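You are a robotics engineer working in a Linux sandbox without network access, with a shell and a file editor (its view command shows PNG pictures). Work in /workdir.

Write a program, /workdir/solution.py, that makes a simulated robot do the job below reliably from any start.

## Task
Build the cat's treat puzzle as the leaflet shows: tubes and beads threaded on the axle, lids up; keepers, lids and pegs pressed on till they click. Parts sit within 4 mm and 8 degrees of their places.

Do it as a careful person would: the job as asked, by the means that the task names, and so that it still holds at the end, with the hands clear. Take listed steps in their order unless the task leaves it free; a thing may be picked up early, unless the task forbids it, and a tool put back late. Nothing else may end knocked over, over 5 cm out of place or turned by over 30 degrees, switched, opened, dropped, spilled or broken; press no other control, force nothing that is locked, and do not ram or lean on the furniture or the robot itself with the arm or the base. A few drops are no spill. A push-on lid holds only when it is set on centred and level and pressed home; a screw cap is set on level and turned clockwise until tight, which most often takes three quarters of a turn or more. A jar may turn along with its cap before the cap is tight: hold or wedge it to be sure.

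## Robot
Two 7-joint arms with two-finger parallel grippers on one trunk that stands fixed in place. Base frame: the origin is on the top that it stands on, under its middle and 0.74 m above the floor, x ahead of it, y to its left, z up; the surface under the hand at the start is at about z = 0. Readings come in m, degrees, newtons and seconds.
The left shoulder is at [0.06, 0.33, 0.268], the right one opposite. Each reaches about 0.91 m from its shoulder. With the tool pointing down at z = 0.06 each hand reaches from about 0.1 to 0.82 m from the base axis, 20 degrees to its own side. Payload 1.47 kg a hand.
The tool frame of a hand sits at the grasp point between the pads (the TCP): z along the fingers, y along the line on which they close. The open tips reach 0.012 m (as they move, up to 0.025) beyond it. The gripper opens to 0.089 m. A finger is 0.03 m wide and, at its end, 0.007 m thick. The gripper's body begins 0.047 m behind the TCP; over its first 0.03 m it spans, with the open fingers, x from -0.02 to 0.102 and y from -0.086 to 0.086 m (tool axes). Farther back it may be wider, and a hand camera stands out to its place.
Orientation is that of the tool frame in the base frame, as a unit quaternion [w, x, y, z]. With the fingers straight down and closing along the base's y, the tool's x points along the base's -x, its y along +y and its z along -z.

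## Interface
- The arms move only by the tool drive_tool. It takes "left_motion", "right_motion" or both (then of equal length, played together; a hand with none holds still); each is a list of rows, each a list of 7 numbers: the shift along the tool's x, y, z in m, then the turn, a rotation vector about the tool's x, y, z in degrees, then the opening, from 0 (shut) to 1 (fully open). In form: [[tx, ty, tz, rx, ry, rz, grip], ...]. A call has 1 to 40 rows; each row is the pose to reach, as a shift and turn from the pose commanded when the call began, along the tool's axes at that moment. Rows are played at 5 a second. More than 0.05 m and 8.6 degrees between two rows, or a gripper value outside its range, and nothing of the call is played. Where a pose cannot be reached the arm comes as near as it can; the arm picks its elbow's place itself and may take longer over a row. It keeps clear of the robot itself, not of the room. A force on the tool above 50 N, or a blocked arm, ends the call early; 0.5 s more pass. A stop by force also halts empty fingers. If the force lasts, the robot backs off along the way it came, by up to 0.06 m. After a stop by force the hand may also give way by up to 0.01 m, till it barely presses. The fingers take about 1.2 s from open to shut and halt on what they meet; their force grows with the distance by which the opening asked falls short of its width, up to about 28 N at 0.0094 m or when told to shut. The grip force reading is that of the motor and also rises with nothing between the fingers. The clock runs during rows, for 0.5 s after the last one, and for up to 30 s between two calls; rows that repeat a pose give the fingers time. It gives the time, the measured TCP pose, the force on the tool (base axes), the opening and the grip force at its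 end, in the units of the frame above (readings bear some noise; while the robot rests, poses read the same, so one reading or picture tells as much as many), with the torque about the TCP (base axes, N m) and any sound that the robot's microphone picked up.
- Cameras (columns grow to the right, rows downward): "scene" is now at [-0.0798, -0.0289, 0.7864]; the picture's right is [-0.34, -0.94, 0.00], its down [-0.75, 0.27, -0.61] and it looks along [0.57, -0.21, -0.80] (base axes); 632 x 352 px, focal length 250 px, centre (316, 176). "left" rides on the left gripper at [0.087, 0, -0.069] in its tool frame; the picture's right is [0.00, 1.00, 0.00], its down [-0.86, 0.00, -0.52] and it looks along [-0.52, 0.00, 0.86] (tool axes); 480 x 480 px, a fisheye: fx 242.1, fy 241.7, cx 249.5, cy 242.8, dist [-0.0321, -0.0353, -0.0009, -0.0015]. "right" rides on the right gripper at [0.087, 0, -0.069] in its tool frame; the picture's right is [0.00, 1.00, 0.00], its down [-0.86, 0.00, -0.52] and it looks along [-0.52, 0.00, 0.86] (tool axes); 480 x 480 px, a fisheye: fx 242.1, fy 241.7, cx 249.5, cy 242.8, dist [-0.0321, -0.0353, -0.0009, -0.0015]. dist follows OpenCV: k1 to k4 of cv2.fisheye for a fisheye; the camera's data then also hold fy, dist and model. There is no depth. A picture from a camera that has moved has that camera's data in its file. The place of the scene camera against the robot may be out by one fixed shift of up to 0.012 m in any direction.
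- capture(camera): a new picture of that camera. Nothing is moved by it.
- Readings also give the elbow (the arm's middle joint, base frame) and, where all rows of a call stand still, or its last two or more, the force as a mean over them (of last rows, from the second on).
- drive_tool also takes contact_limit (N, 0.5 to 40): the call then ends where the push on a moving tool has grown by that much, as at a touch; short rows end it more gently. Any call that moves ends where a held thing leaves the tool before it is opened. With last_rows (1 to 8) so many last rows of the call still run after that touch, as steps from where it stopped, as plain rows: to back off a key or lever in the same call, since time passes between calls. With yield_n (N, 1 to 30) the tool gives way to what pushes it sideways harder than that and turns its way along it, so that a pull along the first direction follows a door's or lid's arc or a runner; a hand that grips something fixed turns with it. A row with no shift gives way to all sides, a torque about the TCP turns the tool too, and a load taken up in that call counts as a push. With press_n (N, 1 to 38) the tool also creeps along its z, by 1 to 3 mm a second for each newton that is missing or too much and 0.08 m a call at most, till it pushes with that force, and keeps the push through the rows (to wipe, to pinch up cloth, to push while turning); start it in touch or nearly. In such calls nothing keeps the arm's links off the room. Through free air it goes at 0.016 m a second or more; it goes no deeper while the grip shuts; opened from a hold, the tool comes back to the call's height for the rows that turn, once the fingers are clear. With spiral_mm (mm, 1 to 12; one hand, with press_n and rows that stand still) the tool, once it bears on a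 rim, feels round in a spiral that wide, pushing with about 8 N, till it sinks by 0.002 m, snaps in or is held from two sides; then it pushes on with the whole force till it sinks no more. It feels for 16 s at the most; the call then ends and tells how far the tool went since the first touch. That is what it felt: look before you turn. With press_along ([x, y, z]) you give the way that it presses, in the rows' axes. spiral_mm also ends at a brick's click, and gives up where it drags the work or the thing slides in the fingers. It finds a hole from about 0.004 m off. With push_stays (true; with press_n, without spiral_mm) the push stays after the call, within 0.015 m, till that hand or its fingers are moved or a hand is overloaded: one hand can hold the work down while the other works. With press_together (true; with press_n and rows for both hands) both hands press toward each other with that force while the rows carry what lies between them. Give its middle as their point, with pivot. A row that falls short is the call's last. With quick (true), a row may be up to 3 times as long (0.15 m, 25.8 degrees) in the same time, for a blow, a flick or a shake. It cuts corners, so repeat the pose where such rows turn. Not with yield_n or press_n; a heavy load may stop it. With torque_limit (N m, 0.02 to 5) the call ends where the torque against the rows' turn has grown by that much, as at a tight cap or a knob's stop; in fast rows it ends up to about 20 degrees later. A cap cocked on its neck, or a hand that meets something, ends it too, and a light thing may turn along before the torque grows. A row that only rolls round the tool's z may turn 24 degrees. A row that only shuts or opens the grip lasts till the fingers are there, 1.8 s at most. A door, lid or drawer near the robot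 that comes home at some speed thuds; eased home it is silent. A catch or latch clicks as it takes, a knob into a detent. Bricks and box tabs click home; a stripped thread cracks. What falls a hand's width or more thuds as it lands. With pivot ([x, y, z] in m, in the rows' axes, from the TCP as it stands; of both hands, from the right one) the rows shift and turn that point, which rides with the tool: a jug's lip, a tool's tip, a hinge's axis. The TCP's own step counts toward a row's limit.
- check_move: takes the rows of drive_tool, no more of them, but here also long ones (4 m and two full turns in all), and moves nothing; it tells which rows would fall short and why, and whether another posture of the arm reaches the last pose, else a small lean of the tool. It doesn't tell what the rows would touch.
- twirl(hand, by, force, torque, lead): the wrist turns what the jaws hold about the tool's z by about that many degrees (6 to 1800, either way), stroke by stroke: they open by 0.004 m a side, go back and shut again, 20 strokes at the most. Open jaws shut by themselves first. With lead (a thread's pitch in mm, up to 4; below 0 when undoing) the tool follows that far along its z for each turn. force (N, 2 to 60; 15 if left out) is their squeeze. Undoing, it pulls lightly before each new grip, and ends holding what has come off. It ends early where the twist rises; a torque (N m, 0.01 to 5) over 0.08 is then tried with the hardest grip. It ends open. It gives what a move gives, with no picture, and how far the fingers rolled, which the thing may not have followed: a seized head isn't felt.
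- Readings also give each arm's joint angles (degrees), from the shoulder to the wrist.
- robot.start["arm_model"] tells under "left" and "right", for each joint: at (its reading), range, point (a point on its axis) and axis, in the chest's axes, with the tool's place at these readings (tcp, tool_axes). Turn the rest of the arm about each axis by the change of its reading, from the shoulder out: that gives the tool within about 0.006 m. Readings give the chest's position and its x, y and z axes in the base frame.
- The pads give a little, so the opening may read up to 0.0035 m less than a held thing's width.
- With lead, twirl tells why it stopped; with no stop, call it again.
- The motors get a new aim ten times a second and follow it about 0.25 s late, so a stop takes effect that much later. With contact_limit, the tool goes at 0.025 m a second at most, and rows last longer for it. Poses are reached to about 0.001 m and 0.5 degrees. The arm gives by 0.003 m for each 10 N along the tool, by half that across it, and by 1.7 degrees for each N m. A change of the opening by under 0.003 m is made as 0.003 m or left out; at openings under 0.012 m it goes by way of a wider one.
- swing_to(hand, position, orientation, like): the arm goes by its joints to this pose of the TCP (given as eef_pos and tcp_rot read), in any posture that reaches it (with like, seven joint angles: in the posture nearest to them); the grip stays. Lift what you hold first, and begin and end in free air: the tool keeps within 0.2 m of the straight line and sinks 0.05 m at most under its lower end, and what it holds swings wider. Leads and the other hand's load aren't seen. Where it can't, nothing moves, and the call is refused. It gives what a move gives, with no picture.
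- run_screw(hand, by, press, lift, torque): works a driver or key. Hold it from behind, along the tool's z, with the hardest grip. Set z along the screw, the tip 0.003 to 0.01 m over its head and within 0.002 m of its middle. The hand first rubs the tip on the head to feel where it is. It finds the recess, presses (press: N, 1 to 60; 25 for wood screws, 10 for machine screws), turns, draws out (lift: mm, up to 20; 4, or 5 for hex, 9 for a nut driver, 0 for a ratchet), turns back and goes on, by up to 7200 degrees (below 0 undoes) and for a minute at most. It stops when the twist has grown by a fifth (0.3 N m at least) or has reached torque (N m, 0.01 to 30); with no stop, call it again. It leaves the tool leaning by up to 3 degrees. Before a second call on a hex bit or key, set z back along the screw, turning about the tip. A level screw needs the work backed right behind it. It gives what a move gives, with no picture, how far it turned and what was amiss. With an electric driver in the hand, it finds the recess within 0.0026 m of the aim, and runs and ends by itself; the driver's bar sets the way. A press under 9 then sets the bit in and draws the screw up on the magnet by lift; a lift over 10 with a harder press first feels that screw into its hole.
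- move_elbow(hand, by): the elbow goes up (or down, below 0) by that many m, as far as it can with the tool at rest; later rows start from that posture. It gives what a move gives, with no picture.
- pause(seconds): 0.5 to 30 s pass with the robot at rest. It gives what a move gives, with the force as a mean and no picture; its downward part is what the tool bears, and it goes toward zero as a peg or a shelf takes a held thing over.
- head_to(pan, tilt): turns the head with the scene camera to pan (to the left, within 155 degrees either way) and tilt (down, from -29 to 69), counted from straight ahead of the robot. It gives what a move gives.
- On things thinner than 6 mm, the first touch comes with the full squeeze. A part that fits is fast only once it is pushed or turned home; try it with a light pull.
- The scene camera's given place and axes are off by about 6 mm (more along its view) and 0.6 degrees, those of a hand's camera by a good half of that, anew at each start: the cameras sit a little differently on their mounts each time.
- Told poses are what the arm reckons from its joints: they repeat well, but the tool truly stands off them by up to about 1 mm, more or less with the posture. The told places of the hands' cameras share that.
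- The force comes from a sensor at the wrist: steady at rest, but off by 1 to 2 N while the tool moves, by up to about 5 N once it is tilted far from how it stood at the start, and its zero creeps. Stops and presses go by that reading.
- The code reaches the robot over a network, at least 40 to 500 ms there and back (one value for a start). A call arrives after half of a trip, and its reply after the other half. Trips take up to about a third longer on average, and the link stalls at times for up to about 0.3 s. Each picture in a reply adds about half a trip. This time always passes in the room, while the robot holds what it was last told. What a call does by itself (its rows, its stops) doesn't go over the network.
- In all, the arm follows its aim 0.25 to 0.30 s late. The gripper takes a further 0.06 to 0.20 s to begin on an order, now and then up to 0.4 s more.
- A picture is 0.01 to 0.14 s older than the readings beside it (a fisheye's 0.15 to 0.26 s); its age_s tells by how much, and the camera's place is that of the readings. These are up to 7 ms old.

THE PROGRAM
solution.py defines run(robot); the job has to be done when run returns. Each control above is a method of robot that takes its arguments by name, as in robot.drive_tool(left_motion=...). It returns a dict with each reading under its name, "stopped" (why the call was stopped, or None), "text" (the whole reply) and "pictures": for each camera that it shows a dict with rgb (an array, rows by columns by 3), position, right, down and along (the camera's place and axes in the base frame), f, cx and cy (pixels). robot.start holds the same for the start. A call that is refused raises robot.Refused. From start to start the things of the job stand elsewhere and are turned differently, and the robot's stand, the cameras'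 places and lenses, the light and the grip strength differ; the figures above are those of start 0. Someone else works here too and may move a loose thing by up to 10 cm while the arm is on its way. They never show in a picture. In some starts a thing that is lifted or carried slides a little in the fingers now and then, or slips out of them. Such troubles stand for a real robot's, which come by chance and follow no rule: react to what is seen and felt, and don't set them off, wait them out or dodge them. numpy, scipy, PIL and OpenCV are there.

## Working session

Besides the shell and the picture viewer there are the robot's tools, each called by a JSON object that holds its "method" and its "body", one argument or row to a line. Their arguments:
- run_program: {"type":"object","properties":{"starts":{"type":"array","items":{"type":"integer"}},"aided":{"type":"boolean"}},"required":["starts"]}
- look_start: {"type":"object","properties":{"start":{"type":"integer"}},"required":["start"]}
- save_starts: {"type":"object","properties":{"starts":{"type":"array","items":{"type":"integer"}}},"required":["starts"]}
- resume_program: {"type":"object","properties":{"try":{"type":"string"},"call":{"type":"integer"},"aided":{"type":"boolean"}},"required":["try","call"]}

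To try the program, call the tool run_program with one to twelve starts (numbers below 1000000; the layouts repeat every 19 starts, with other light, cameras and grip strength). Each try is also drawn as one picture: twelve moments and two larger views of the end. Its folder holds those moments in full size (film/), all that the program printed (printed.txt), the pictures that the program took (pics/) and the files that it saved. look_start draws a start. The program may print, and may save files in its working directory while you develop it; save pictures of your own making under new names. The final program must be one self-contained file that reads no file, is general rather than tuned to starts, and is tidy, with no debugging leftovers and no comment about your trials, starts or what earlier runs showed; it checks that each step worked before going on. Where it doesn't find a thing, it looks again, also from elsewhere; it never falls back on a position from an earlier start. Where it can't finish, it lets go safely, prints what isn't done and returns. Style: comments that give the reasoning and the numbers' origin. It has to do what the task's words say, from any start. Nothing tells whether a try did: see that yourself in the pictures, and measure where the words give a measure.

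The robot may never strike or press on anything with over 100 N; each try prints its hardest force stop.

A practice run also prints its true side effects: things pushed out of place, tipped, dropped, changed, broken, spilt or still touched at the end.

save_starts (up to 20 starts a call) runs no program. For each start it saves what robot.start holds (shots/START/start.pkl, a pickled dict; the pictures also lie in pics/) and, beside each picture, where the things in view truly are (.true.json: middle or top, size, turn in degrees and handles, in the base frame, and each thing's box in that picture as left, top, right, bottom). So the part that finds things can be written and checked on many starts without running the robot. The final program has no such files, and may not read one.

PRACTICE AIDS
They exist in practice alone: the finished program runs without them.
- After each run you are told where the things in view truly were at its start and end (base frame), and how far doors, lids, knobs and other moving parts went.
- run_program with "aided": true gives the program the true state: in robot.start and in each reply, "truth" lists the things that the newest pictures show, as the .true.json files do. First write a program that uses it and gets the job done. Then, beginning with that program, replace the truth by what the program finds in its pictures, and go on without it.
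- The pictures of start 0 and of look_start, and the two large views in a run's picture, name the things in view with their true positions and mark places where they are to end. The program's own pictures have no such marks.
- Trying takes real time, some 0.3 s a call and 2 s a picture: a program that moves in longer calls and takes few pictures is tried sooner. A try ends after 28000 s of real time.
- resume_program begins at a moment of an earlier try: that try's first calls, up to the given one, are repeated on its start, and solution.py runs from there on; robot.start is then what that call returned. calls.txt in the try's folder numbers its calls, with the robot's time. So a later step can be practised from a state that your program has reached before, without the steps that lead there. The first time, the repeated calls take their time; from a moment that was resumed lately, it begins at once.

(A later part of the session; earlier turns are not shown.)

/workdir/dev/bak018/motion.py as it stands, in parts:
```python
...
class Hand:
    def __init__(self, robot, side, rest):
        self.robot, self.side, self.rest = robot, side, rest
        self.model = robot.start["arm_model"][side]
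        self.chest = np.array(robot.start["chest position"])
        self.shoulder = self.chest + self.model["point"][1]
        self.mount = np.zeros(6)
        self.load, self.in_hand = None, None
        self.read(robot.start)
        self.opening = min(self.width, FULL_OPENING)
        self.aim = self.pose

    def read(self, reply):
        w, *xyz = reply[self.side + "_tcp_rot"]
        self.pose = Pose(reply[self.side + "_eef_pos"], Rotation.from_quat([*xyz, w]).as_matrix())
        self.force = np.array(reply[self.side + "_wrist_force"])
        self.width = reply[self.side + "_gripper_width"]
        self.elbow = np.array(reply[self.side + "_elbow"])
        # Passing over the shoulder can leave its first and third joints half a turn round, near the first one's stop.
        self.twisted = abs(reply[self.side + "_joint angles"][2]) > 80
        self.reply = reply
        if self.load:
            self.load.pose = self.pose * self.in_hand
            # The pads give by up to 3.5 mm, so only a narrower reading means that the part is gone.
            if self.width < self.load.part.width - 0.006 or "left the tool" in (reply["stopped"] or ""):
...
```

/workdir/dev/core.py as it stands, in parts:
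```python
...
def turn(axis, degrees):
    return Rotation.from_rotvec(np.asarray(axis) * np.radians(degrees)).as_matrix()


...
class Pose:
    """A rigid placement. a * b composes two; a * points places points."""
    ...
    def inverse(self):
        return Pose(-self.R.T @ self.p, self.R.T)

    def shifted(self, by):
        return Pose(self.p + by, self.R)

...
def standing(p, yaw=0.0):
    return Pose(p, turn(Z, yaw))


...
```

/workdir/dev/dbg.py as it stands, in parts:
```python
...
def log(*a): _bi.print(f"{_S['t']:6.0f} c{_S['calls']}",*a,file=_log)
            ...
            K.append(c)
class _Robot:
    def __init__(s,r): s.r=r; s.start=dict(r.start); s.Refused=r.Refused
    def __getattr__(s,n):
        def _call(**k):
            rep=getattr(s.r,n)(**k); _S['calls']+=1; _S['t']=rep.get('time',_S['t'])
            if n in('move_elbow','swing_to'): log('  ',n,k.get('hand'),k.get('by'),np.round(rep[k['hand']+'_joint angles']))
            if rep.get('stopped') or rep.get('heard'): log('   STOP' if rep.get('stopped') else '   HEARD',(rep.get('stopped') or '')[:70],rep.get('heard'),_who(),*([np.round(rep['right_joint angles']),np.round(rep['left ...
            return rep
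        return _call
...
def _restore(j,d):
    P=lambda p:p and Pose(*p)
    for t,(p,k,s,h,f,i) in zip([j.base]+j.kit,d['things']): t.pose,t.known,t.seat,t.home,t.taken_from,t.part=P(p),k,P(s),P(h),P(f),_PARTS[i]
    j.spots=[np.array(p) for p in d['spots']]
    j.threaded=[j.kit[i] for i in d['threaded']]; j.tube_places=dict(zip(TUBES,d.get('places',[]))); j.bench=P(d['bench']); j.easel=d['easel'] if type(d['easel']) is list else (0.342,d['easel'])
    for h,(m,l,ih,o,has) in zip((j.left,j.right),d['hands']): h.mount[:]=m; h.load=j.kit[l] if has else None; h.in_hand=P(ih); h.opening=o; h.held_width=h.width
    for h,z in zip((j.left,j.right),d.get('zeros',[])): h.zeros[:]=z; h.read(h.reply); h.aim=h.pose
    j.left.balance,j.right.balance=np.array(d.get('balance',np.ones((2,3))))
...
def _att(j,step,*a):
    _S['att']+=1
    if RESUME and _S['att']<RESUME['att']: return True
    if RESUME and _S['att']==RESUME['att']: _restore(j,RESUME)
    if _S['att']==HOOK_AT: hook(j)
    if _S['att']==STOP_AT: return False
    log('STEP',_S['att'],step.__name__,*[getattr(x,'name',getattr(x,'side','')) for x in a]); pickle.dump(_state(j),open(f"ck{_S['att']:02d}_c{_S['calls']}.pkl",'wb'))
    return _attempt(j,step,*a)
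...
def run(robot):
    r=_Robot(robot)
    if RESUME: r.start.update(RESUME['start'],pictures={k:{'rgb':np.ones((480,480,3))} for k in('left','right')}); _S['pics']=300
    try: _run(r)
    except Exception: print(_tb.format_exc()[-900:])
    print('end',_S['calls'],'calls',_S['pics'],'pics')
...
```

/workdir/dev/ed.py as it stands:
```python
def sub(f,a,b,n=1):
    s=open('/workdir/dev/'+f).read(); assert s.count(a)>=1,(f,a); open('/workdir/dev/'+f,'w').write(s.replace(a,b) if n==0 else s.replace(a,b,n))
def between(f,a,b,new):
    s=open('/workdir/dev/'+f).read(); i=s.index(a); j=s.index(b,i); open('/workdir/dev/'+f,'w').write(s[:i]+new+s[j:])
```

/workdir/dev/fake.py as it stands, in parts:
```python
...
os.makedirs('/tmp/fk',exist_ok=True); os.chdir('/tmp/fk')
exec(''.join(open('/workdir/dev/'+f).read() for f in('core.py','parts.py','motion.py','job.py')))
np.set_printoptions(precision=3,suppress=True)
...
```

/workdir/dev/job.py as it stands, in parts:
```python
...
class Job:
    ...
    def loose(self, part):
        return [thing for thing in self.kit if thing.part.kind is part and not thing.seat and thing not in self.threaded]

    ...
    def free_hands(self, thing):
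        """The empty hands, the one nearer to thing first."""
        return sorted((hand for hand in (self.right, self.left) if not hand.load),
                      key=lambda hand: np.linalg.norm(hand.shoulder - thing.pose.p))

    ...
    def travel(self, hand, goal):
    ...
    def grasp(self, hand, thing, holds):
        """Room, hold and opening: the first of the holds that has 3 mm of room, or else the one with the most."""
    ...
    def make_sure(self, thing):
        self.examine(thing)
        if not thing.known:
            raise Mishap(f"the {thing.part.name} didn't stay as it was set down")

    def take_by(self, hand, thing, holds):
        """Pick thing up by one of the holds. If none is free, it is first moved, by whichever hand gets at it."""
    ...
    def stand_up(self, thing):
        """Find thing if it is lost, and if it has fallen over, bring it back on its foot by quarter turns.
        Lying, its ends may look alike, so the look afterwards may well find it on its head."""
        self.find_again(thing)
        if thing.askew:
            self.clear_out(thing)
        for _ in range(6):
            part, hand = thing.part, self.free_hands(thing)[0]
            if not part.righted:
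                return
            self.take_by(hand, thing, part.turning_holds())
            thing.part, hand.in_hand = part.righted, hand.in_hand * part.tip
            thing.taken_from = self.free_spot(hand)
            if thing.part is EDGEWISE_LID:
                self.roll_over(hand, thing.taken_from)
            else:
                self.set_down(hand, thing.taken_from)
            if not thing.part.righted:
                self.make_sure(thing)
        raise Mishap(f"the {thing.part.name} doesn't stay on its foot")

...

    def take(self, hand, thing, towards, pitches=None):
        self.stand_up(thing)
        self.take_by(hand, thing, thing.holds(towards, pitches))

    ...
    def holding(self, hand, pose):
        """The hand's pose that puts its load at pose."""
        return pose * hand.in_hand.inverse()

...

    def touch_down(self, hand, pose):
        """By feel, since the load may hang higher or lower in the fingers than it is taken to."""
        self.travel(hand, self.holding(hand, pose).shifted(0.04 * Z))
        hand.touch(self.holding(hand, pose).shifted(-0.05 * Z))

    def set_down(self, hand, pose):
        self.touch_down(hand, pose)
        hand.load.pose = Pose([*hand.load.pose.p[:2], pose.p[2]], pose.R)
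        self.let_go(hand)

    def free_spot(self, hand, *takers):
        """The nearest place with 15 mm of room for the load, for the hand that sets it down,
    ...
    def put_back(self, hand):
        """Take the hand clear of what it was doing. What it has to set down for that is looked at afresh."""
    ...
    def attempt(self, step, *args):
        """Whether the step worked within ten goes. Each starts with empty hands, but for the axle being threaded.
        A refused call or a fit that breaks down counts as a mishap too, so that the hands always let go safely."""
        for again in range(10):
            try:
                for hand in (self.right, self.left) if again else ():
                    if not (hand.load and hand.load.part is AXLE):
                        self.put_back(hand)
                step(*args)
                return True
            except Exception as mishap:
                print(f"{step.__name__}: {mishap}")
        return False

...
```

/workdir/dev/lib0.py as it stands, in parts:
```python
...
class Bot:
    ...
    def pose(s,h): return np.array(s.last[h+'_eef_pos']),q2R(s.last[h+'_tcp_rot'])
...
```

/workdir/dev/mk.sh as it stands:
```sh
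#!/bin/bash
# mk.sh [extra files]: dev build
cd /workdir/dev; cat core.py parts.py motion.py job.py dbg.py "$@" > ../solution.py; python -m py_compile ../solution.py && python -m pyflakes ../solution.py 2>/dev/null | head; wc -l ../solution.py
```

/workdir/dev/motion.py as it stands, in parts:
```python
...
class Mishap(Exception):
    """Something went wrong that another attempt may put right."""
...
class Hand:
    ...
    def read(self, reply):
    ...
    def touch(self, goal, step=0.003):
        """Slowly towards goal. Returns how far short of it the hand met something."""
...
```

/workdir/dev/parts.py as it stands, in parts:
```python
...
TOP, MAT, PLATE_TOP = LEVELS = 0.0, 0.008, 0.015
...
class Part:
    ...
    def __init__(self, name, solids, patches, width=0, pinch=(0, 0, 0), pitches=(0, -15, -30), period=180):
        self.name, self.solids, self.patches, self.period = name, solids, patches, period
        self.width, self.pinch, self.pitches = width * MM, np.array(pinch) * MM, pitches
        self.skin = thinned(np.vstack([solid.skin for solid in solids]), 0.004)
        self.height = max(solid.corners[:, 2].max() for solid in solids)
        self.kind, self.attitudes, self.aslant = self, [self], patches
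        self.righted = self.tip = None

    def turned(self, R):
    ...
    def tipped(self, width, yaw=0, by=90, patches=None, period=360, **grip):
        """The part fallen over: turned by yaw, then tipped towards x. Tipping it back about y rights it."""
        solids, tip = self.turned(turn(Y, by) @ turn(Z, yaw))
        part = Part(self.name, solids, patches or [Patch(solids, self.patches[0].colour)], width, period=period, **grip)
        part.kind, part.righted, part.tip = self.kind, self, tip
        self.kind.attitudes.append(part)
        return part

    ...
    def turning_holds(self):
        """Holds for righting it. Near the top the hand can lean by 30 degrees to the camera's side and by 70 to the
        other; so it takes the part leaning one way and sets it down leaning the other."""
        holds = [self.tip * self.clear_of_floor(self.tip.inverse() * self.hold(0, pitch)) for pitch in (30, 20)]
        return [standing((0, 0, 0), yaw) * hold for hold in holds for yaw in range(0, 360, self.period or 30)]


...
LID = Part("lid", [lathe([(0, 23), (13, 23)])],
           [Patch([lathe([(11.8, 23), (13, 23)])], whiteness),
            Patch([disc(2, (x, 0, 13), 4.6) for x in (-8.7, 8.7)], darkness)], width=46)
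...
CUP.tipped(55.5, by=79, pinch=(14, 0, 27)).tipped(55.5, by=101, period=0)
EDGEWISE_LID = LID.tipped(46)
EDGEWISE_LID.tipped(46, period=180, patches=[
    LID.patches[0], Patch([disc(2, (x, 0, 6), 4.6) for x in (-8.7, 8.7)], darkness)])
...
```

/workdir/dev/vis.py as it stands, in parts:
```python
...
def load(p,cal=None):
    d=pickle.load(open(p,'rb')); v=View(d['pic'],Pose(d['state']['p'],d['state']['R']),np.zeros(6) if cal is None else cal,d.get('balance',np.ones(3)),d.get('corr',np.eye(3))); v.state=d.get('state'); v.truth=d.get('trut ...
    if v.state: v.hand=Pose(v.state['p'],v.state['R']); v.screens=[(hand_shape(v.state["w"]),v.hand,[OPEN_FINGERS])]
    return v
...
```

```bash
cd /workdir/dev && python - <<'E'
from ed import *
between('job.py','''        for _ in range(6):
            part, hand = thing.part''','''    def take(self''','''        hand = self.free_hands(thing)[0]
        for _ in range(6):
            part = thing.part
            if not part.righted:
                return
            self.take_by(hand, thing, part.turning_holds())
            thing.part, hand.in_hand = part.righted, hand.in_hand * part.tip
            # What barely stands is not to be moved about, so it goes where this hand can turn it on at once.
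            takers = [(hand, thing.part.turning_holds()[0])] if thing.part.lean else []
            thing.taken_from = self.free_spot(hand, *takers)
            self.set_down(hand, thing.taken_from)
            if not takers:
                hand = self.free_hands(thing)[0]
            if not thing.part.righted:
                self.make_sure(thing)
        raise Mishap(f"the {thing.part.name} doesn't stay on its foot")

''')
between('job.py','''    def touch_down(self''','''        hand.load.pose = Pose([*hand.load.pose.p[:2], pose.p[2]]''','''    def set_down(self, hand, pose):
        """By feel, since the load may hang higher or lower in the fingers than it is taken to."""
        goal = self.holding(hand, pose * Pose(R=turn(Y, hand.load.part.lean)))
        self.travel(hand, goal.shifted(0.04 * Z))
        hand.touch(Pose([*hand.pose.p[:2], goal.p[2] - 0.05], goal.R))
''')
sub('parts.py','''        self.righted = self.tip = None
''','''        self.righted, self.tip, self.lean = None, None, 0
''')
sub('parts.py','''EDGEWISE_LID = LID.tipped(46)
''','''# On its edge, a lid is within some 2 degrees of falling on its heavy top, so it is set down leaning the other way.
EDGEWISE_LID = LID.tipped(46)
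EDGEWISE_LID.lean = -2
''')
sub('job.py','within ten goes','within twenty goes'); sub('job.py','for again in range(10)','for again in range(20)')
E
cat fake.py | head -30; grep -n "def set_down" -A9 job.py
```

```text
# dry run: kinematic fake robot, perception replaced by truth
import pickle,json,sys,os,numpy as np
os.makedirs('/tmp/fk',exist_ok=True); os.chdir('/tmp/fk')
exec(''.join(open('/workdir/dev/'+f).read() for f in('core.py','parts.py','motion.py','job.py')))
np.set_printoptions(precision=3,suppress=True)
n=int(sys.argv[1]); start=pickle.load(open(f'/workdir/shots/{n}/start.pkl','rb'))
T={}
for c in ('scene','left','right'):
    for t in json.load(open(f'/workdir/shots/{n}/pics/000_{c}.true.json'))['things']: T[(t['name'],round(t['centre'][0],2),round(t['centre'][1],2))]=t
class Robot:
    def __init__(s): s.start=start; s.state=dict(start); s.state['stopped']=None; s.rows=0; s.calls=0
    def put(s,h,p):
        x,y,z,w=Rotation.from_matrix(p.R).as_quat(); s.state[h+'_eef_pos']=p.p.tolist(); s.state[h+'_tcp_rot']=[w,x,y,z]
    def swing_to(s,hand,position,orientation,like): s.state[hand+'_eef_pos']=position; s.state[hand+'_tcp_rot']=orientation; return dict(s.state)
    def move_elbow(s,**k): return dict(s.state)
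    def drive_tool(s,**k):
        for h in (job.left,job.right):
            rows=k.get(h.side+'_motion')
            if not rows: continue
            assert len(rows)<=40; last=h.pose; s.rows+=len(rows)+3; s.calls+=1
            for i,r in enumerate(rows):
                p=h.pose.nudged(np.r_[r[:3],np.radians(r[3:6])]); d=last.inverse()*p; last=p
                assert np.linalg.norm(d.p)<0.05 and np.degrees(Rotation.from_matrix(d.R).magnitude())<8.6 and 0<=r[6]<=1,(d.p,r)
                if i%4==3 or i==len(rows)-1:
                    j,m=h.elbow_up(p)
                    if m>1e-3 or abs(j[6])>165: print('  UNREACH',h.side,p.p,round(heading(p)),j.round(),round(m,3),sys._getframe(3).f_code.co_name,sys._getframe(4).f_code.co_name)
            s.put(h.side,p); f=sys._getframe(3)
            s.state[h.side+'_gripper_width']=max(r[6]*FULL_OPENING,h.load.part.width if h.load else f.f_locals['part'].width if f.f_code.co_name=='close_on' else 0)
            s.state['heard']='snap' if f.f_code.co_name=='press' else None
            if f.f_code.co_name=='travel' and V: print('    travel',h.side[0],h.load and h.load.part.name,'z',len(sys._getframe(2).f_locals['goals']),round(sys._getframe(2).f_locals['goals'][0].p[2],3),p.p,round(heading(p)),j.round())
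532:    def set_down(self, hand, pose):
533-        """By feel, since the load may hang higher or lower in the fingers than it is taken to."""
534-        goal = self.holding(hand, pose * Pose(R=turn(Y, hand.load.part.lean)))
535-        self.travel(hand, goal.shifted(0.04 * Z))
536-        hand.touch(Pose([*hand.pose.p[:2], goal.p[2] - 0.05], goal.R))
537-        hand.load.pose = Pose([*hand.load.pose.p[:2], pose.p[2]], pose.R)
538-        self.let_go(hand)
539-
540-    def free_spot(self, hand, *takers):
541-        """The nearest place with 15 mm of room for the load, for the hand that sets it down,
```

```bash
cd /workdir/dev && python - <<'E'
from ed import *
between('job.py','''        hand = self.free_hands(thing)[0]
        for _ in range(6):''','''    def take(self''','''        hand = None
        for _ in range(6):
            part = thing.part
            if not part.righted:
                return
            # What barely stands is not to be moved about: it goes where the same hand can turn it on at once.
            hand = hand if hand and part.lean else self.free_hands(thing)[0]
            self.take_by(hand, thing, part.turning_holds())
            thing.part, hand.in_hand = part.righted, hand.in_hand * part.tip
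            takers = [(hand, thing.part.turning_holds()[0])] if thing.part.lean else []
            thing.taken_from = self.free_spot(hand, *takers)
            self.set_down(hand, thing.taken_from)
            if not thing.part.righted:
                self.make_sure(thing)
        raise Mishap(f"the {thing.part.name} doesn't stay on its foot")

''')
sub('job.py','''        goal = self.holding(hand, pose * Pose(R=turn(Y, hand.load.part.lean)))
        self.travel(hand, goal.shifted(0.04 * Z))
        hand.touch(Pose([*hand.pose.p[:2], goal.p[2] - 0.05], goal.R))
''','''        leant = pose * Pose(R=turn(Y, hand.load.part.lean))
        self.travel(hand, self.holding(hand, leant).shifted(0.04 * Z))
        hand.touch(self.holding(hand, leant).shifted(-0.05 * Z))
''')
E
cat > t99.py <<'E'
import pickle,sys,os,glob,time
os.makedirs('/tmp/fk',exist_ok=True); os.chdir('/tmp/fk')
exec(''.join(open('/workdir/dev/'+f).read() for f in('core.py','parts.py','motion.py','job.py','dbg.py')))
print=_bi.print
class R: start=pickle.load(open('/workdir/shots/1000/start.pkl','rb'))
for run in ('064_start69','064_start76','064_start71'):
    j=Job(R); _restore(j,pickle.load(open(glob.glob(f'/workdir/runs/{run}/ck20_*')[0],'rb'))); lid=j.loose(LID)[0]
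    for hand,p in ((j.right,(0.7,-0.1,0)),(j.left,(0.55,0.08,MAT))):
        lid.part=part=LID.attitudes[2]; lid.pose=lid.taken_from=standing(p); hand.load=lid; hand.width=0.046; hand.in_hand=part.turning_holds()[0].inverse()*part.tip; lid.part=part.righted
        t=time.time(); h=lid.part.turning_holds(); q=j.free_spot(hand,(hand,h[0])); hand.load=None; lid.pose=q
        print(run,hand.side,q.p*1000,round(q.yaw),'room',round(j.grasp(hand,lid,h)[0]*1000,1),round(j.grasp(hand,lid,[hand.in_hand.inverse()])[0]*1000,1),round(time.time()-t,1))
E
python t99.py
```

```text
064_start69 right [442.1 100.6   8. ] -40 room 23.5 56.4 1.7
064_start69 left [442.1 100.6   8. ] -80 room 19.7 18.5 1.3
064_start76 right [441.1  97.7   8. ] -40 room 22.6 60.1 1.7
064_start76 left [441.1  97.7   8. ] -80 room 20.2 15.4 1.2
064_start71 right [350.4 180.9   0. ] 0 room 16.9 24.9 4.5
064_start71 left [584.7 160.6   8. ] -100 room 15.7 16.3 0.6
```

```bash
cd /workdir/dev && python - <<'E'
from ed import *
sub('dbg.py',"            rep=getattr(s.r,n)(**k);","            if _S['calls']>CAP: raise _Cap()\n            rep=getattr(s.r,n)(**k);")
sub('dbg.py',"class _Robot:","class _Cap(BaseException): pass\nCAP=1500\nclass _Robot:")
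sub('dbg.py',"    except Exception: print(_tb.format_exc()[-900:])","    except _Cap: print('CAP')\n    except Exception: print(_tb.format_exc()[-900:])")
sub('dbg.py',"if _S['att']==HOOK_AT: hook(j)","if _S['att'] in np.atleast_1d(HOOK_AT): hook(j)")
E
cat > x.py <<'E'
def hook(j):
    lid=min(j.loose(LID),key=lambda t:np.linalg.norm(t.pose.p-j.right.shoulder)); hand=j.left
    lid.part=part=LID.attitudes[2]; keep=part.patches; part.patches=LID.patches; EDGEWISE_LID.lean=15
    try:
        j.take_by(hand,lid,part.turning_holds()); lid.part,hand.in_hand=part.righted,hand.in_hand*part.tip
        j.set_down(hand,standing((0.54+0.03*(_S['att']-21),0.12,MAT),-90))
    except Mishap as e:
        log('hook',e)
        if hand.load: j.put_back(hand)
    part.patches=keep; EDGEWISE_LID.lean=-2; lid.known=False; log('FLIPPED')
HOOK_AT=(21,22); CAP=1400
E
./mk.sh x.py
```

```text
2122 ../solution.py
```

{"method": "run_program", "body": {
  "starts": [1000,1007,1001],
  "aided": true
}}

```text
start 1000: the program ran to its end; ended at 2583 s after 1242 calls; force stops 0; side effects: none; picture: runs/070_start1000/film.png
truly, at the start (base frame, m): cat puzzle base middle [0.514, -0.214, 0.021], turned 113.0 degrees; upright middle [0.445, -0.635, 0.072], turned 90.0 degrees; upright middle [0.525, -0.635, 0.072], turned -90.0 degrees; axle middle [0.547, 0.025, 0.023], turned 2.0 degrees; orange treat tube middle [0.543, 0.105, 0.052], turned 92.0 degrees; green treat tube middle [0.443, 0.101, 0.052], turned 92.0 degrees; purple treat tube middle [0.643, 0.109, 0.052], turned 92.0 degrees; spacer bead middle [0.635, -0.645, 0.018], turned 90.0 degrees; spacer bead middle [0.635, -0.585, 0.018], turned 90.0 degrees; paw cup middle [0.635, -0.495, 0.025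], turned 90.0 degrees; axle keeper middle [0.445, -0.565, 0.016], turned 90.0 degrees; axle keeper middle [0.525, -0.565, 0.016], turned 90.0 degrees; tube lid middle [0.639, 0.199, 0.015], turned 92.0 degrees; tube lid middle [0.539, 0.195, 0.015], turned 92.0 degrees; tube lid middle [0.44, 0.191, 0.015], turned 92.0 degrees; maze peg middle [0.435, -0.51, 0.03], turned 90.0 degrees
truly, at the end (base frame, m): cat puzzle base middle [0.514, -0.214, 0.021], turned 113.0 degrees; upright middle [0.512, -0.339, 0.079], turned 113.0 degrees; upright middle [0.423, -0.127, 0.079], turned -67.0 degrees; orange treat tube middle [0.497, -0.302, 0.104], turned 113.0 degrees; green treat tube middle [0.468, -0.233, 0.104], turned 113.0 degrees; purple treat tube middle [0.439, -0.163, 0.104], turned 113.0 degrees; paw cup middle [0.635, -0.495, 0.025], turned 90.0 degrees; axle keeper middle [0.512, -0.339, 0.144], turned 113.0 degrees; axle keeper middle [0.423, -0.127, 0.144], turned 113.0 degrees; tube lid middle [0.64, 0.199, 0.015], turned 92.0 degrees; tube lid middle [0.553, 0.171, 0.015], turned 120.0 degrees; tube lid middle [0.497, -0.302, 0.148], turned 112.0 degrees; maze peg middle [0.435, -0.51, 0.03], turned 90.0 degrees; maze peg middle [0.455, -0.458, 0.03], turned 90.0 degrees; maze peg middle [0.495, -0.51, 0.03], turned 90.0 degrees; maze peg middle [0.515, -0.458, 0.03], turned 90.0 degrees
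1172 fit_lid: the lid is not where it seemed to be, or out of reach
1244 fit_lid: the lid is not where it seemed to be, or out of reach
1317 fit_lid: the lid is not where it seemed to be, or out of reach
1388 fit_lid: the lid is not where it seemed to be, or out of reach
1462 fit_lid: the lid is not where it seemed to be, or out of reach
1535 fit_lid: the lid is not where it seemed to be, or out of reach
1610 fit_lid: the lid is not where it seemed to be, or out of reach
1687 fit_lid: the lid is not where it seemed to be, or out of reach
1761 fit_lid: the lid is not where it seemed to be, or out of reach
1836 fit_lid: the lid is not where it seemed to be, or out of reach
1910 fit_lid: the lid is not where it seemed to be, or out of reach
1983 fit_lid: the lid is not where it seemed to be, or out of reach
2057 fit_lid: the lid is not where it seemed to be, or out of reach
2131 fit_lid: the lid is not where it seemed to be, or out of reach
2205 fit_lid: the lid is not where it seemed to be, or out of reach
2279 fit_lid: the lid is not where it seemed to be, or out of reach
2353 fit_lid: the lid is not where it seemed to be, or out of reach
2427 fit_lid: the lid is not where it seemed to be, or out of reach
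2499 fit_lid: the lid is not where it seemed to be, or out of reach
2573 fit_lid: the lid is not where it seemed to be, or out of reach
2582 Not done: lid on the green tube, lid on the purple tube, peg 1, peg 2, peg 3, peg 4, cup, finding all parts in their places at the end
2582 end 1242 calls 194 pics

start 1007: the program ran to its end; ended at 3043 s after 1402 calls; force stops 0; side effects: none; picture: runs/070_start1007/film.png
truly, at the start (base frame, m): cat puzzle base middle [0.542, -0.225, 0.021], turned 108.0 degrees; upright middle [0.454, -0.643, 0.072], turned 94.0 degrees; upright middle [0.534, -0.638, 0.072], turned -86.0 degrees; axle middle [0.548, 0.026, 0.023], turned 5.0 degrees; orange treat tube middle [0.541, 0.106, 0.052], turned 95.0 degrees; green treat tube middle [0.442, 0.097, 0.052], turned 95.0 degrees; purple treat tube middle [0.641, 0.115, 0.052], turned 95.0 degrees; spacer bead middle [0.644, -0.64, 0.018], turned 94.0 degrees; spacer bead middle [0.64, -0.581, 0.018], turned 94.0 degrees; paw cup middle [0.635, -0.491, 0.025], turned 94.0 degrees; axle keeper middle [0.45, -0.573, 0.016], turned 94.0 degrees; axle keeper middle [0.529, -0.568, 0.016], turned 94.0 degrees; tube lid middle [0.633, 0.204, 0.015], turned 95.0 degrees; tube lid middle [0.534, 0.196, 0.015], turned 95.0 degrees; tube lid middle [0.434, 0.187, 0.015], turned 95.0 degrees; maze peg middle [0.436, -0.519, 0.03], turned 94.0 degrees
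truly, at the end (base frame, m): cat puzzle base middle [0.542, -0.225, 0.021], turned 108.0 degrees; upright middle [0.531, -0.35, 0.079], turned 108.0 degrees; upright middle [0.459, -0.131, 0.079], turned -72.0 degrees; orange treat tube middle [0.519, -0.312, 0.104], turned 109.0 degrees; green treat tube middle [0.495, -0.241, 0.104], turned 109.0 degrees; purple treat tube middle [0.471, -0.169, 0.104], turned 109.0 degrees; paw cup middle [0.634, -0.491, 0.025], turned 94.0 degrees; axle keeper middle [0.459, -0.131, 0.144], turned 108.0 degrees; tube lid middle [0.545, 0.078, 0.015], turned 99.0 degrees; tube lid middle [0.495, -0.241, 0.148], turned 109.0 degrees; tube lid middle [0.519, -0.312, 0.148], turned 110.0 degrees; cat puzzle board middle [0.54, 0.121, 0.012], turned 95.0 degrees
649 thread_bead: the bead slipped out of the fingers
1299 fit_lid: the lid is not where it seemed to be, or out of reach
1376 fit_lid: the lid is not where it seemed to be, or out of reach
1421 fit_lid: the lid is not where it seemed to be, or out of reach
1515 fit_lid: the lid is not where it seemed to be, or out of reach
1591 fit_lid: the lid is not where it seemed to be, or out of reach
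1669 fit_lid: the lid is not where it seemed to be, or out of reach
1754 fit_lid: the lid is not where it seemed to be, or out of reach
1833 fit_lid: the lid is not where it seemed to be, or out of reach
1911 fit_lid: the lid is not where it seemed to be, or out of reach
1997 fit_lid: the lid is not where it seemed to be, or out of reach
2077 fit_lid: the lid is not where it seemed to be, or out of reach
2153 fit_lid: the lid is not where it seemed to be, or out of reach
2196 fit_lid: the lid is not where it seemed to be, or out of reach
2272 fit_lid: it found no way there; nothing moved BUG     ^^^^^^^^^^^^^^^^^^^^^^^^^^^^^^^^^^^^^
  File "solution.py", line 2021, in _call
    rep=getattr(s.r,n)(**k); _S['calls']+=1; _S['t']=rep.get('time',_S['t'])
           ~~~~~~~~~~~~^^
Refused: it found no way there; nothing moved

2282 fit_lid: the lid is not where it seemed to be, or out of reach
2608 fit_lid: the lid is not where it seemed to be, or out of reach
2683 fit_lid: the lid is not where it seemed to be, or out of reach
2760 fit_lid: the lid is not where it seemed to be, or out of reach
2837 fit_lid: the lid is not where it seemed to be, or out of reach
2913 fit_lid: the lid is not where it seemed to be, or out of reach
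2991 fit_lid: the lid is not where it seemed to be, or out of reach
3042 CAP BUG ^^^^^^^^^^^^^
  File "solution.py", line 907, in drive
    return self.read(self.robot.drive_tool(**{self.side + "_motion": np.array(rows).tolist()}, **options))
                     ~~~~~~~~~~~~~~~~~~~~~^^^^^^^^^^^^^^^^^^^^^^^^^^^^^^^^^^^^^^^^^^^^^^^^^^^^^^^^^^^^^^^
  File "solution.py", line 2020, in _call
    if _S['calls']>CAP: raise _Cap()
                        ^^^^^^^^^^^^
<run_path>._Cap

3042 end 1401 calls 216 pics

start 1001: the program ran to its end; ended at 2386 s after 1173 calls; force stops 0; side effects: none; picture: runs/070_start1001/film.png
truly, at the start (base frame, m): cat puzzle base middle [0.558, -0.203, 0.021], turned 89.0 degrees; upright middle [0.445, -0.635, 0.072], turned 90.0 degrees; upright middle [0.525, -0.635, 0.072], turned -90.0 degrees; axle middle [0.541, 0.021, 0.023], turned 1.0 degrees; orange treat tube middle [0.541, 0.101, 0.052], turned 91.0 degrees; green treat tube middle [0.441, 0.1, 0.052], turned 91.0 degrees; purple treat tube middle [0.641, 0.102, 0.052], turned 91.0 degrees; spacer bead middle [0.635, -0.645, 0.018], turned 90.0 degrees; spacer bead middle [0.635, -0.585, 0.018], turned 90.0 degrees; paw cup middle [0.635, -0.495, 0.025], turned 90.0 degrees; axle keeper middle [0.445, -0.565, 0.016], turned 90.0 degrees; axle keeper middle [0.525, -0.565, 0.016], turned 90.0 degrees; tube lid middle [0.64, 0.192, 0.015], turned 91.0 degrees; tube lid middle [0.54, 0.191, 0.015], turned 91.0 degrees; tube lid middle [0.44, 0.19, 0.015], turned 91.0 degrees; maze peg middle [0.435, -0.51, 0.03], turned 90.0 degrees
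truly, at the end (base frame, m): cat puzzle base middle [0.557, -0.203, 0.021], turned 89.0 degrees; upright middle [0.505, -0.316, 0.079], turned 89.0 degrees; upright middle [0.51, -0.087, 0.079], turned -91.0 degrees; orange treat tube middle [0.506, -0.276, 0.104], turned 89.0 degrees; green treat tube middle [0.507, -0.201, 0.104], turned 89.0 degrees; purple treat tube middle [0.508, -0.125, 0.104], turned 89.0 degrees; paw cup middle [0.611, -0.104, 0.032], turned 89.0 degrees; axle keeper middle [0.51, -0.087, 0.144], turned 89.0 degrees; axle keeper middle [0.505, -0.316, 0.144], turned 89.0 degrees; tube lid middle [0.508, -0.125, 0.148], turned -91.0 degrees; tube lid middle [0.507, -0.201, 0.148], turned -90.0 degrees; tube lid middle [0.506, -0.276, 0.148], turned 91.0 degrees; maze peg middle [0.592, -0.275, 0.037], turned 89.0 degrees; maze peg middle [0.625, -0.228, 0.037], turned 89.0 degrees; maze peg middle [0.623, -0.324, 0.037], turned 89.0 degrees; maze peg middle [0.594, -0.18, 0.038], turned 88.0 degrees
952 fit_lid: the lid is not where it seemed to be, or out of reach
1158 fit_lid: the lid is not where it seemed to be, or out of reach
1226 fit_lid: the lid is not where it seemed to be, or out of reach
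1517 fit_lid: the lid is not where it seemed to be, or out of reach
1588 fit_lid: the lid is not where it seemed to be, or out of reach
1660 fit_lid: the lid is not where it seemed to be, or out of reach
1731 fit_lid: the lid is not where it seemed to be, or out of reach
1799 fit_lid: the lid is not where it seemed to be, or out of reach
1871 fit_lid: the lid is not where it seemed to be, or out of reach
1939 fit_lid: the lid is not where it seemed to be, or out of reach
2386 The puzzle is built.
2386 end 1173 calls 166 pics
```

```bash
cd /workdir/dev; ls -l --time-style=+%T ../runs/070_start1000/{v001.pkl,ck21*,v194.pkl,film.png} ../runs/070_start1001/{v001.pkl,film.png} ../runs/070_start1007/{v001.pkl,film.png} | awk '{print $6,$7}'; c=$(ls ../runs/070_start1000/ck21_* | sed 's/.*_c//; s/.pkl//'); ./lg 070_start1000 $c $((c+125)) 'FLIP|touch|truth tube lid|!!|identified|pick [lr]|spot|grip|fit check' 50 135
```

```text
13:06:45 ../runs/070_start1000/ck21_c518.pkl
00:00:00 ../runs/070_start1000/film.png
12:35:06 ../runs/070_start1000/v001.pkl
13:40:01 ../runs/070_start1000/v194.pkl
00:00:00 ../runs/070_start1001/film.png
12:35:06 ../runs/070_start1001/v001.pkl
00:00:00 ../runs/070_start1007/film.png
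12:35:07 ../runs/070_start1007/v001.pkl
c518 FLIPPED
c521 truth tube lid [0.541, 0.152, 0.015] yaw 85.0 tilt 180
c524 identified lid#2 [541. 152.5 8. ] 84 tilt 0
c535 identified lid#2 [541. 152.1 8. ] 84 tilt 0
c535 fit check lid d [-0.1 0.1 0. ] [0. 0. 0.1] m 1.00 vs truth [0.5 0.2 -0.5 -0.2]
c535 fit check lid d [-0.2 -0.2 0. ] [0. 0. 0.5] m 0.97 vs truth [0.5 -0.1 -0.5 0.2]
c535 pick left lid#2 w 46 room 25.3 heading 84 lean 30 tips z 9.5 snags 1125 [0.3 3.1 29.1]
c540 fit check lid d [-0.2 -1. 0. ] [0. 0. 0.3] m 0.86 tilt 180 vs truth [-0.1 -0.9 -0.5 -0.6]
c542 touch close_on<pick<take_by< short -0.4 [540.6 154.2 36.6] F [0.5 -1.4 0.1]
c543 grip 0.000 w 0.0451 F [0.3 -1.4 0.3] J [15 26 -5 119 50 44 56]
c543 spot left lid#1 [539.7 194.9 8. ] -60 heading -60 for left
c547 STOP row 16 (left hand): touch muc None drive<touch<set_down<stand_up<take<fit_lid
c547 touch set_down<stand_up<take short 49.6 [528.3 214.8 32.8] F [0.5 -1.3 0.5]
c548 grip 0.063 w 0.0637 F [0.3 -1.5 0.2] J [-8 25 3 137 105 55 -161]
c549 pick left lid#1 w 46 room 20.0 heading -60 lean 30 tips z 9.5 snags 0 [9.8 -16.9 29.1]
c554 truth tube lid [0.554, 0.168, 0.015] yaw -62.0 tilt 180
c554 fit check lid#1 d [0.4 0.7 0. ] [0. 0. 10.6] m 0.05 tilt 180 vs truth [-13.5 27.5 16. 12.6]
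c554 !! fit_lid: the lid is not where it seemed to be, or out of reach
c562 identified lid#2 [554.4 168.2 8. ] 118 tilt 0
c570 identified lid#2 [554.3 167.7 8. ] 118 tilt 0
c570 fit check lid d [-0.3 -0.4 0. ] [0. 0. -0.7] m 1.00 vs truth [0.4 -0.2 -0.5 -1.1]
c570 fit check lid d [-0.4 -0.1 0. ] [0. 0. 0.4] m 0.99 vs truth [0.3 -0. -0.5 0.1]
c570 pick left lid#2 w 46 room 26.2 heading 118 lean 30 tips z 9.5 snags 1104 [-1.4 2.7 29.1]
c575 fit check lid d [0.2 -0.8 0. ] [0. 0. -0.5] m 0.89 tilt 180 vs truth [0.5 -1.1 -0.5 -0.8]
c577 touch close_on<pick<take_by< short 0.3 [553.4 169.8 37.3] F [0.2 -1.4 0.3]
c578 grip 0.000 w 0.0451 F [0.4 -1.5 0.6] J [3 22 13 129 63 19 73]
c578 spot left lid#1 [539.7 194.9 8. ] -60 heading -60 for left
c582 STOP row 16 (left hand): touch muc None drive<touch<set_down<stand_up<take<fit_lid
c582 touch set_down<stand_up<take short 49.8 [528.9 215. 33.2] F [0.3 -1.1 1.2]
c583 grip 0.063 w 0.0637 F [0.6 -1.3 0.6] J [-21 26 16 136 101 50 -161]
c584 pick left lid#1 w 46 room 19.9 heading -60 lean 30 tips z 9.5 snags 0 [9.8 -16.9 29.1]
c589 truth tube lid [0.553, 0.172, 0.015] yaw 119.0 tilt 180
c589 fit check lid#1 d [2.6 0.3 0. ] [0. 0. 3.] m 0.08 tilt 180 vs truth [-9.8 22.7 16. 4. ]
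c589 !! fit_lid: the lid is not where it seemed to be, or out of reach
c597 identified lid#2 [553.2 171.3 8. ] 117 tilt 0
c605 identified lid#2 [553.2 171.2 8. ] 118 tilt 0
c605 fit check lid d [-0.2 -0.3 0. ] [0. 0. 0.] m 1.00 vs truth [0.4 -0.2 -0.5 -0.4]
c605 fit check lid d [-0.1 -0.3 0. ] [0. 0. 0.5] m 0.99 vs truth [0.5 -0.2 -0.5 0.1]
c605 pick left lid#2 w 46 room 25.9 heading 118 lean 30 tips z 9.5 snags 1069 [-1.4 2.7 29.1]
c610 fit check lid d [0.4 -0.8 0. ] [0. 0. 0.1] m 0.87 tilt 180 vs truth [0.6 -1.6 -0.5 -1.3]
c612 touch close_on<pick<take_by< short 0.3 [553. 172.7 37.3] F [0.3 -1.2 0.4]
c613 grip 0.000 w 0.0451 F [0.4 -1.1 0.6] J [-11 24 27 130 54 15 78]
c613 spot left lid#1 [539.7 194.9 8. ] -60 heading -60 for left
c617 STOP row 15 (left hand): touch muc None drive<touch<set_down<stand_up<take<fit_lid
c617 touch set_down<stand_up<take short 50.0 [527.8 216.6 32.6] F [-0.2 -0.9 1.1]
c618 grip 0.063 w 0.0637 F [0. -1.3 0.5] J [-47 34 44 136 96 36 -163]
c619 pick left lid#1 w 46 room 19.7 heading -60 lean 30 tips z 9.5 snags 0 [9.8 -16.9 29.1]
c625 fit check lid#1 d [-1.2 1.7 -0. ] [0. 0. 4.4] m 0.04 tilt 180 vs truth [-16.5 29.6 16. 4.4]
c625 !! fit_lid: the lid is not where it seemed to be, or out of reach
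c633 identified lid#2 [554.9 168.1 8. ] 119 tilt 0
... 4 more
```

```bash
cd /workdir/dev; ls; uptime; nproc; for f in core parts motion job; do diff bak065/$f.py $f.py; done
```

```text
axh.py
bak018
bak022
bak023
bak025
bak037
bak042
bak056
bak064
bak065
cal0.npy
core.py
core_old.py
dbg.py
drop.py
e1.py
e10.py
e2.py
e3.py
e4.py
e5.py
e6.py
e7.py
e8.py
e9.py
ed.py
extra.py
fake.py
final.sh
fl.py
hk.py
hook.py
job.py
job_013.py
kin.py
lg
lib0.py
lint.py
loads.pkl
mk.sh
mm.py
mont.py
motion.py
moved.py
old
opt.py
parts.py
rs.sh
sd.sh
sm.sh
t1.py
t2.py
t20.py
t21.py
t22.py
t23.py
t24.py
t25.py
t26.py
t27.py
t28.py
t29.py
t3.py
t30.py
t31.py
t32.py
t33.py
t34.py
t35.py
t4.py
t40.py
t41.py
t42.py
t43.py
t44.py
t45.py
t46.py
t47.py
t48.py
t49.py
t5.py
t50.py
t51.py
t52.py
t53.py
t54.py
t55.py
t6.py
t60.py
t61.py
t62.py
t7.py
t70.py
t71.py
t72.py
t73.py
t74.py
t75.py
t76.py
t77.py
t78.py
t79.py
t8.py
t80.py
t81.py
t82.py
t83.py
t84.py
t85.py
t86.py
t87.py
t88.py
t9.py
t90.py
t91.py
t92.py
t93.pkl
t93.py
t94.py
t95.py
t96.pkl
t96.py
t97.py
t98.py
t99.py
vis.py
x.py
x1.py
 15:06:35 up  7:13,  0 users,  load average: 0.00, 0.00, 0.00
2
201,202c201,202
<     """A hand camera's fisheye picture. The camera is placed by the TCP's reading, from which its told place
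<     strays by a millimetre or two with the posture; mount corrects for how it sits on the hand."""
---
>     """A hand camera's fisheye picture. The camera is placed by the hand's pose, from which its told place strays by
>     a millimetre or two with the posture. correction puts its told axes right, mount how it sits on the hand."""
204c204
<     def __init__(self, picture, hand, mount, balance):
---
>     def __init__(self, picture, hand, mount, balance, correction=np.eye(3)):
206c206
<         axes = nearest_rotation(np.array([picture["right"], picture["down"], picture["along"]]).T)
---
>         axes = correction @ nearest_rotation(np.array([picture["right"], picture["down"], picture["along"]]).T)
21c21
<         self.righted = self.tip = None
---
>         self.righted, self.tip, self.lean = None, None, 0
225c225,228
< LID.tipped(46).tipped(46, period=180, patches=[
---
> # On its edge, a lid is within some 2 degrees of falling on its heavy top, so it is set down leaning the other way.
> EDGEWISE_LID = LID.tipped(46)
> EDGEWISE_LID.lean = -2
> EDGEWISE_LID.tipped(46, period=180, patches=[
63c63,64
<         self.mount, self.balance = np.zeros(6), colour_balance(robot.start["pictures"][side]["rgb"])
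---
>         self.mount, self.zeros = np.zeros(6), np.zeros(7)
>         self.balance = colour_balance(robot.start["pictures"][side]["rgb"])
71c72,74
<         self.pose = Pose(reply[self.side + "_eef_pos"], Rotation.from_quat([*xyz, w]).as_matrix())
---
>         told = Pose(reply[self.side + "_eef_pos"], Rotation.from_quat([*xyz, w]).as_matrix())
>         self.joints = np.array(reply[self.side + "_joint angles"])
>         self.pose = self.correction(self.joints) * told
76c79
<         self.twisted = abs(reply[self.side + "_joint angles"][2]) > 80
---
>         self.twisted = abs(self.joints[2]) > 80
100c103,104
<         view = View(self.robot.capture(camera=self.side)["pictures"][self.side], self.pose, self.mount, self.balance)
---
>         picture = self.robot.capture(camera=self.side)["pictures"][self.side]
>         view = View(picture, self.pose, self.mount, self.balance, self.correction(self.joints).R)
113a118,121
> 
>     def correction(self, joints):
>         """From the pose that the arm reckons at these joint angles to the true one, as its joints' zeros are off."""
>         return self.kinematics(joints + self.zeros)[0] * self.kinematics(joints)[0].inverse()
223c223,224
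<         """The camera sits some 4 mm and 0.4 degrees off its told place; only the true one makes all views agree."""
---
>         """The camera sits some 4 mm and 0.4 degrees off its told place, and each joint's zero some 0.1 degrees.
>         Only their true values make all views of the base agree; those of the first and last joint don't show."""
226c227,230
<         views = [self.look(hand, hand.nearest(looking(at, *sight))) for sight in CALIBRATION[hand.side]]
---
>         sights = [(self.look(hand, hand.nearest(looking(at, *sight))), hand.joints) for sight in CALIBRATION[hand.side]]
> 
>         def base(u):
>             return self.base.pose.nudged(np.r_[u[:2] * 0.01, 0, 0, 0, u[2] * 0.05])
229,237c233,242
<             hand.mount[:] = u[:6] * np.repeat([0.004, 0.007], 3)
<             pose = self.base.pose.nudged(np.r_[u[6:9] * (0.01, 0.01, 0.001), 0, 0, u[9] * 0.05])
<             return [(BASE.patches[0], view, pose) for view in views] + [(OPEN_FINGERS, view, view.hand) for view in views]
<         u, _ = fit(arrange, 10, (14, 8, 4, 2))
<         pose = arrange(u)[0][2]
<         if min(refine(BASE.patches, [view], pose, (0.1, 0, 0, 0, 0, 0), reaches=(2,))[1] for view in views) < 0.5:
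<             hand.mount[:] = 0
<             raise Mishap("the views of the base don't agree")
<         self.put_base(pose)
---
>             hand.mount[:], hand.zeros[1:6] = u[3:9] * np.repeat([0.004, 0.007], 3), u[9:] * 0.1
>             return ([(BASE.patches[0], view, hand.correction(joints).inverse() * base(u)) for view, joints in sights]
>                     + [(OPEN_FINGERS, view, view.hand) for view, _ in sights])
>         u, _ = fit(arrange, 14, (14, 8, 4, 2))
>         for patch, view, pose in arrange(u)[:len(sights)]:
>             if refine([patch], [view], pose, (0.1, 0, 0, 0, 0, 0), reaches=(2,))[1] < 0.7:
>                 hand.mount[:] = hand.zeros[:] = 0
>                 raise Mishap("the views of the base don't agree")
>         self.put_base(base(u))
>         hand.read(hand.reply)
466a472
>         hand = None
468c474
<             part, hand = thing.part, self.free_hands(thing)[0]
---
>             part = thing.part
470a477,478
>             # What barely stands is not to be moved about: it goes where the same hand can turn it on at once.
>             hand = hand if hand and part.lean else self.free_hands(thing)[0]
473c481,482
<             thing.taken_from = self.free_spot(hand)
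---
>             takers = [(hand, thing.part.turning_holds()[0])] if thing.part.lean else []
>             thing.taken_from = self.free_spot(hand, *takers)
524,525c533,535
<         self.travel(hand, self.holding(hand, pose).shifted(0.04 * Z))
<         hand.touch(self.holding(hand, pose).shifted(-0.05 * Z))
---
>         leant = pose * Pose(R=turn(Y, hand.load.part.lean))
>         self.travel(hand, self.holding(hand, leant).shifted(0.04 * Z))
>         hand.touch(self.holding(hand, leant).shifted(-0.05 * Z))
959c969
<         """Whether the step worked within ten goes. Each starts with empty hands, but for the axle being threaded.
---
>         """Whether the step worked within twenty goes. Each starts with empty hands, but for the axle being threaded.
961c971
<         for again in range(10):
---
>         for again in range(20):
```

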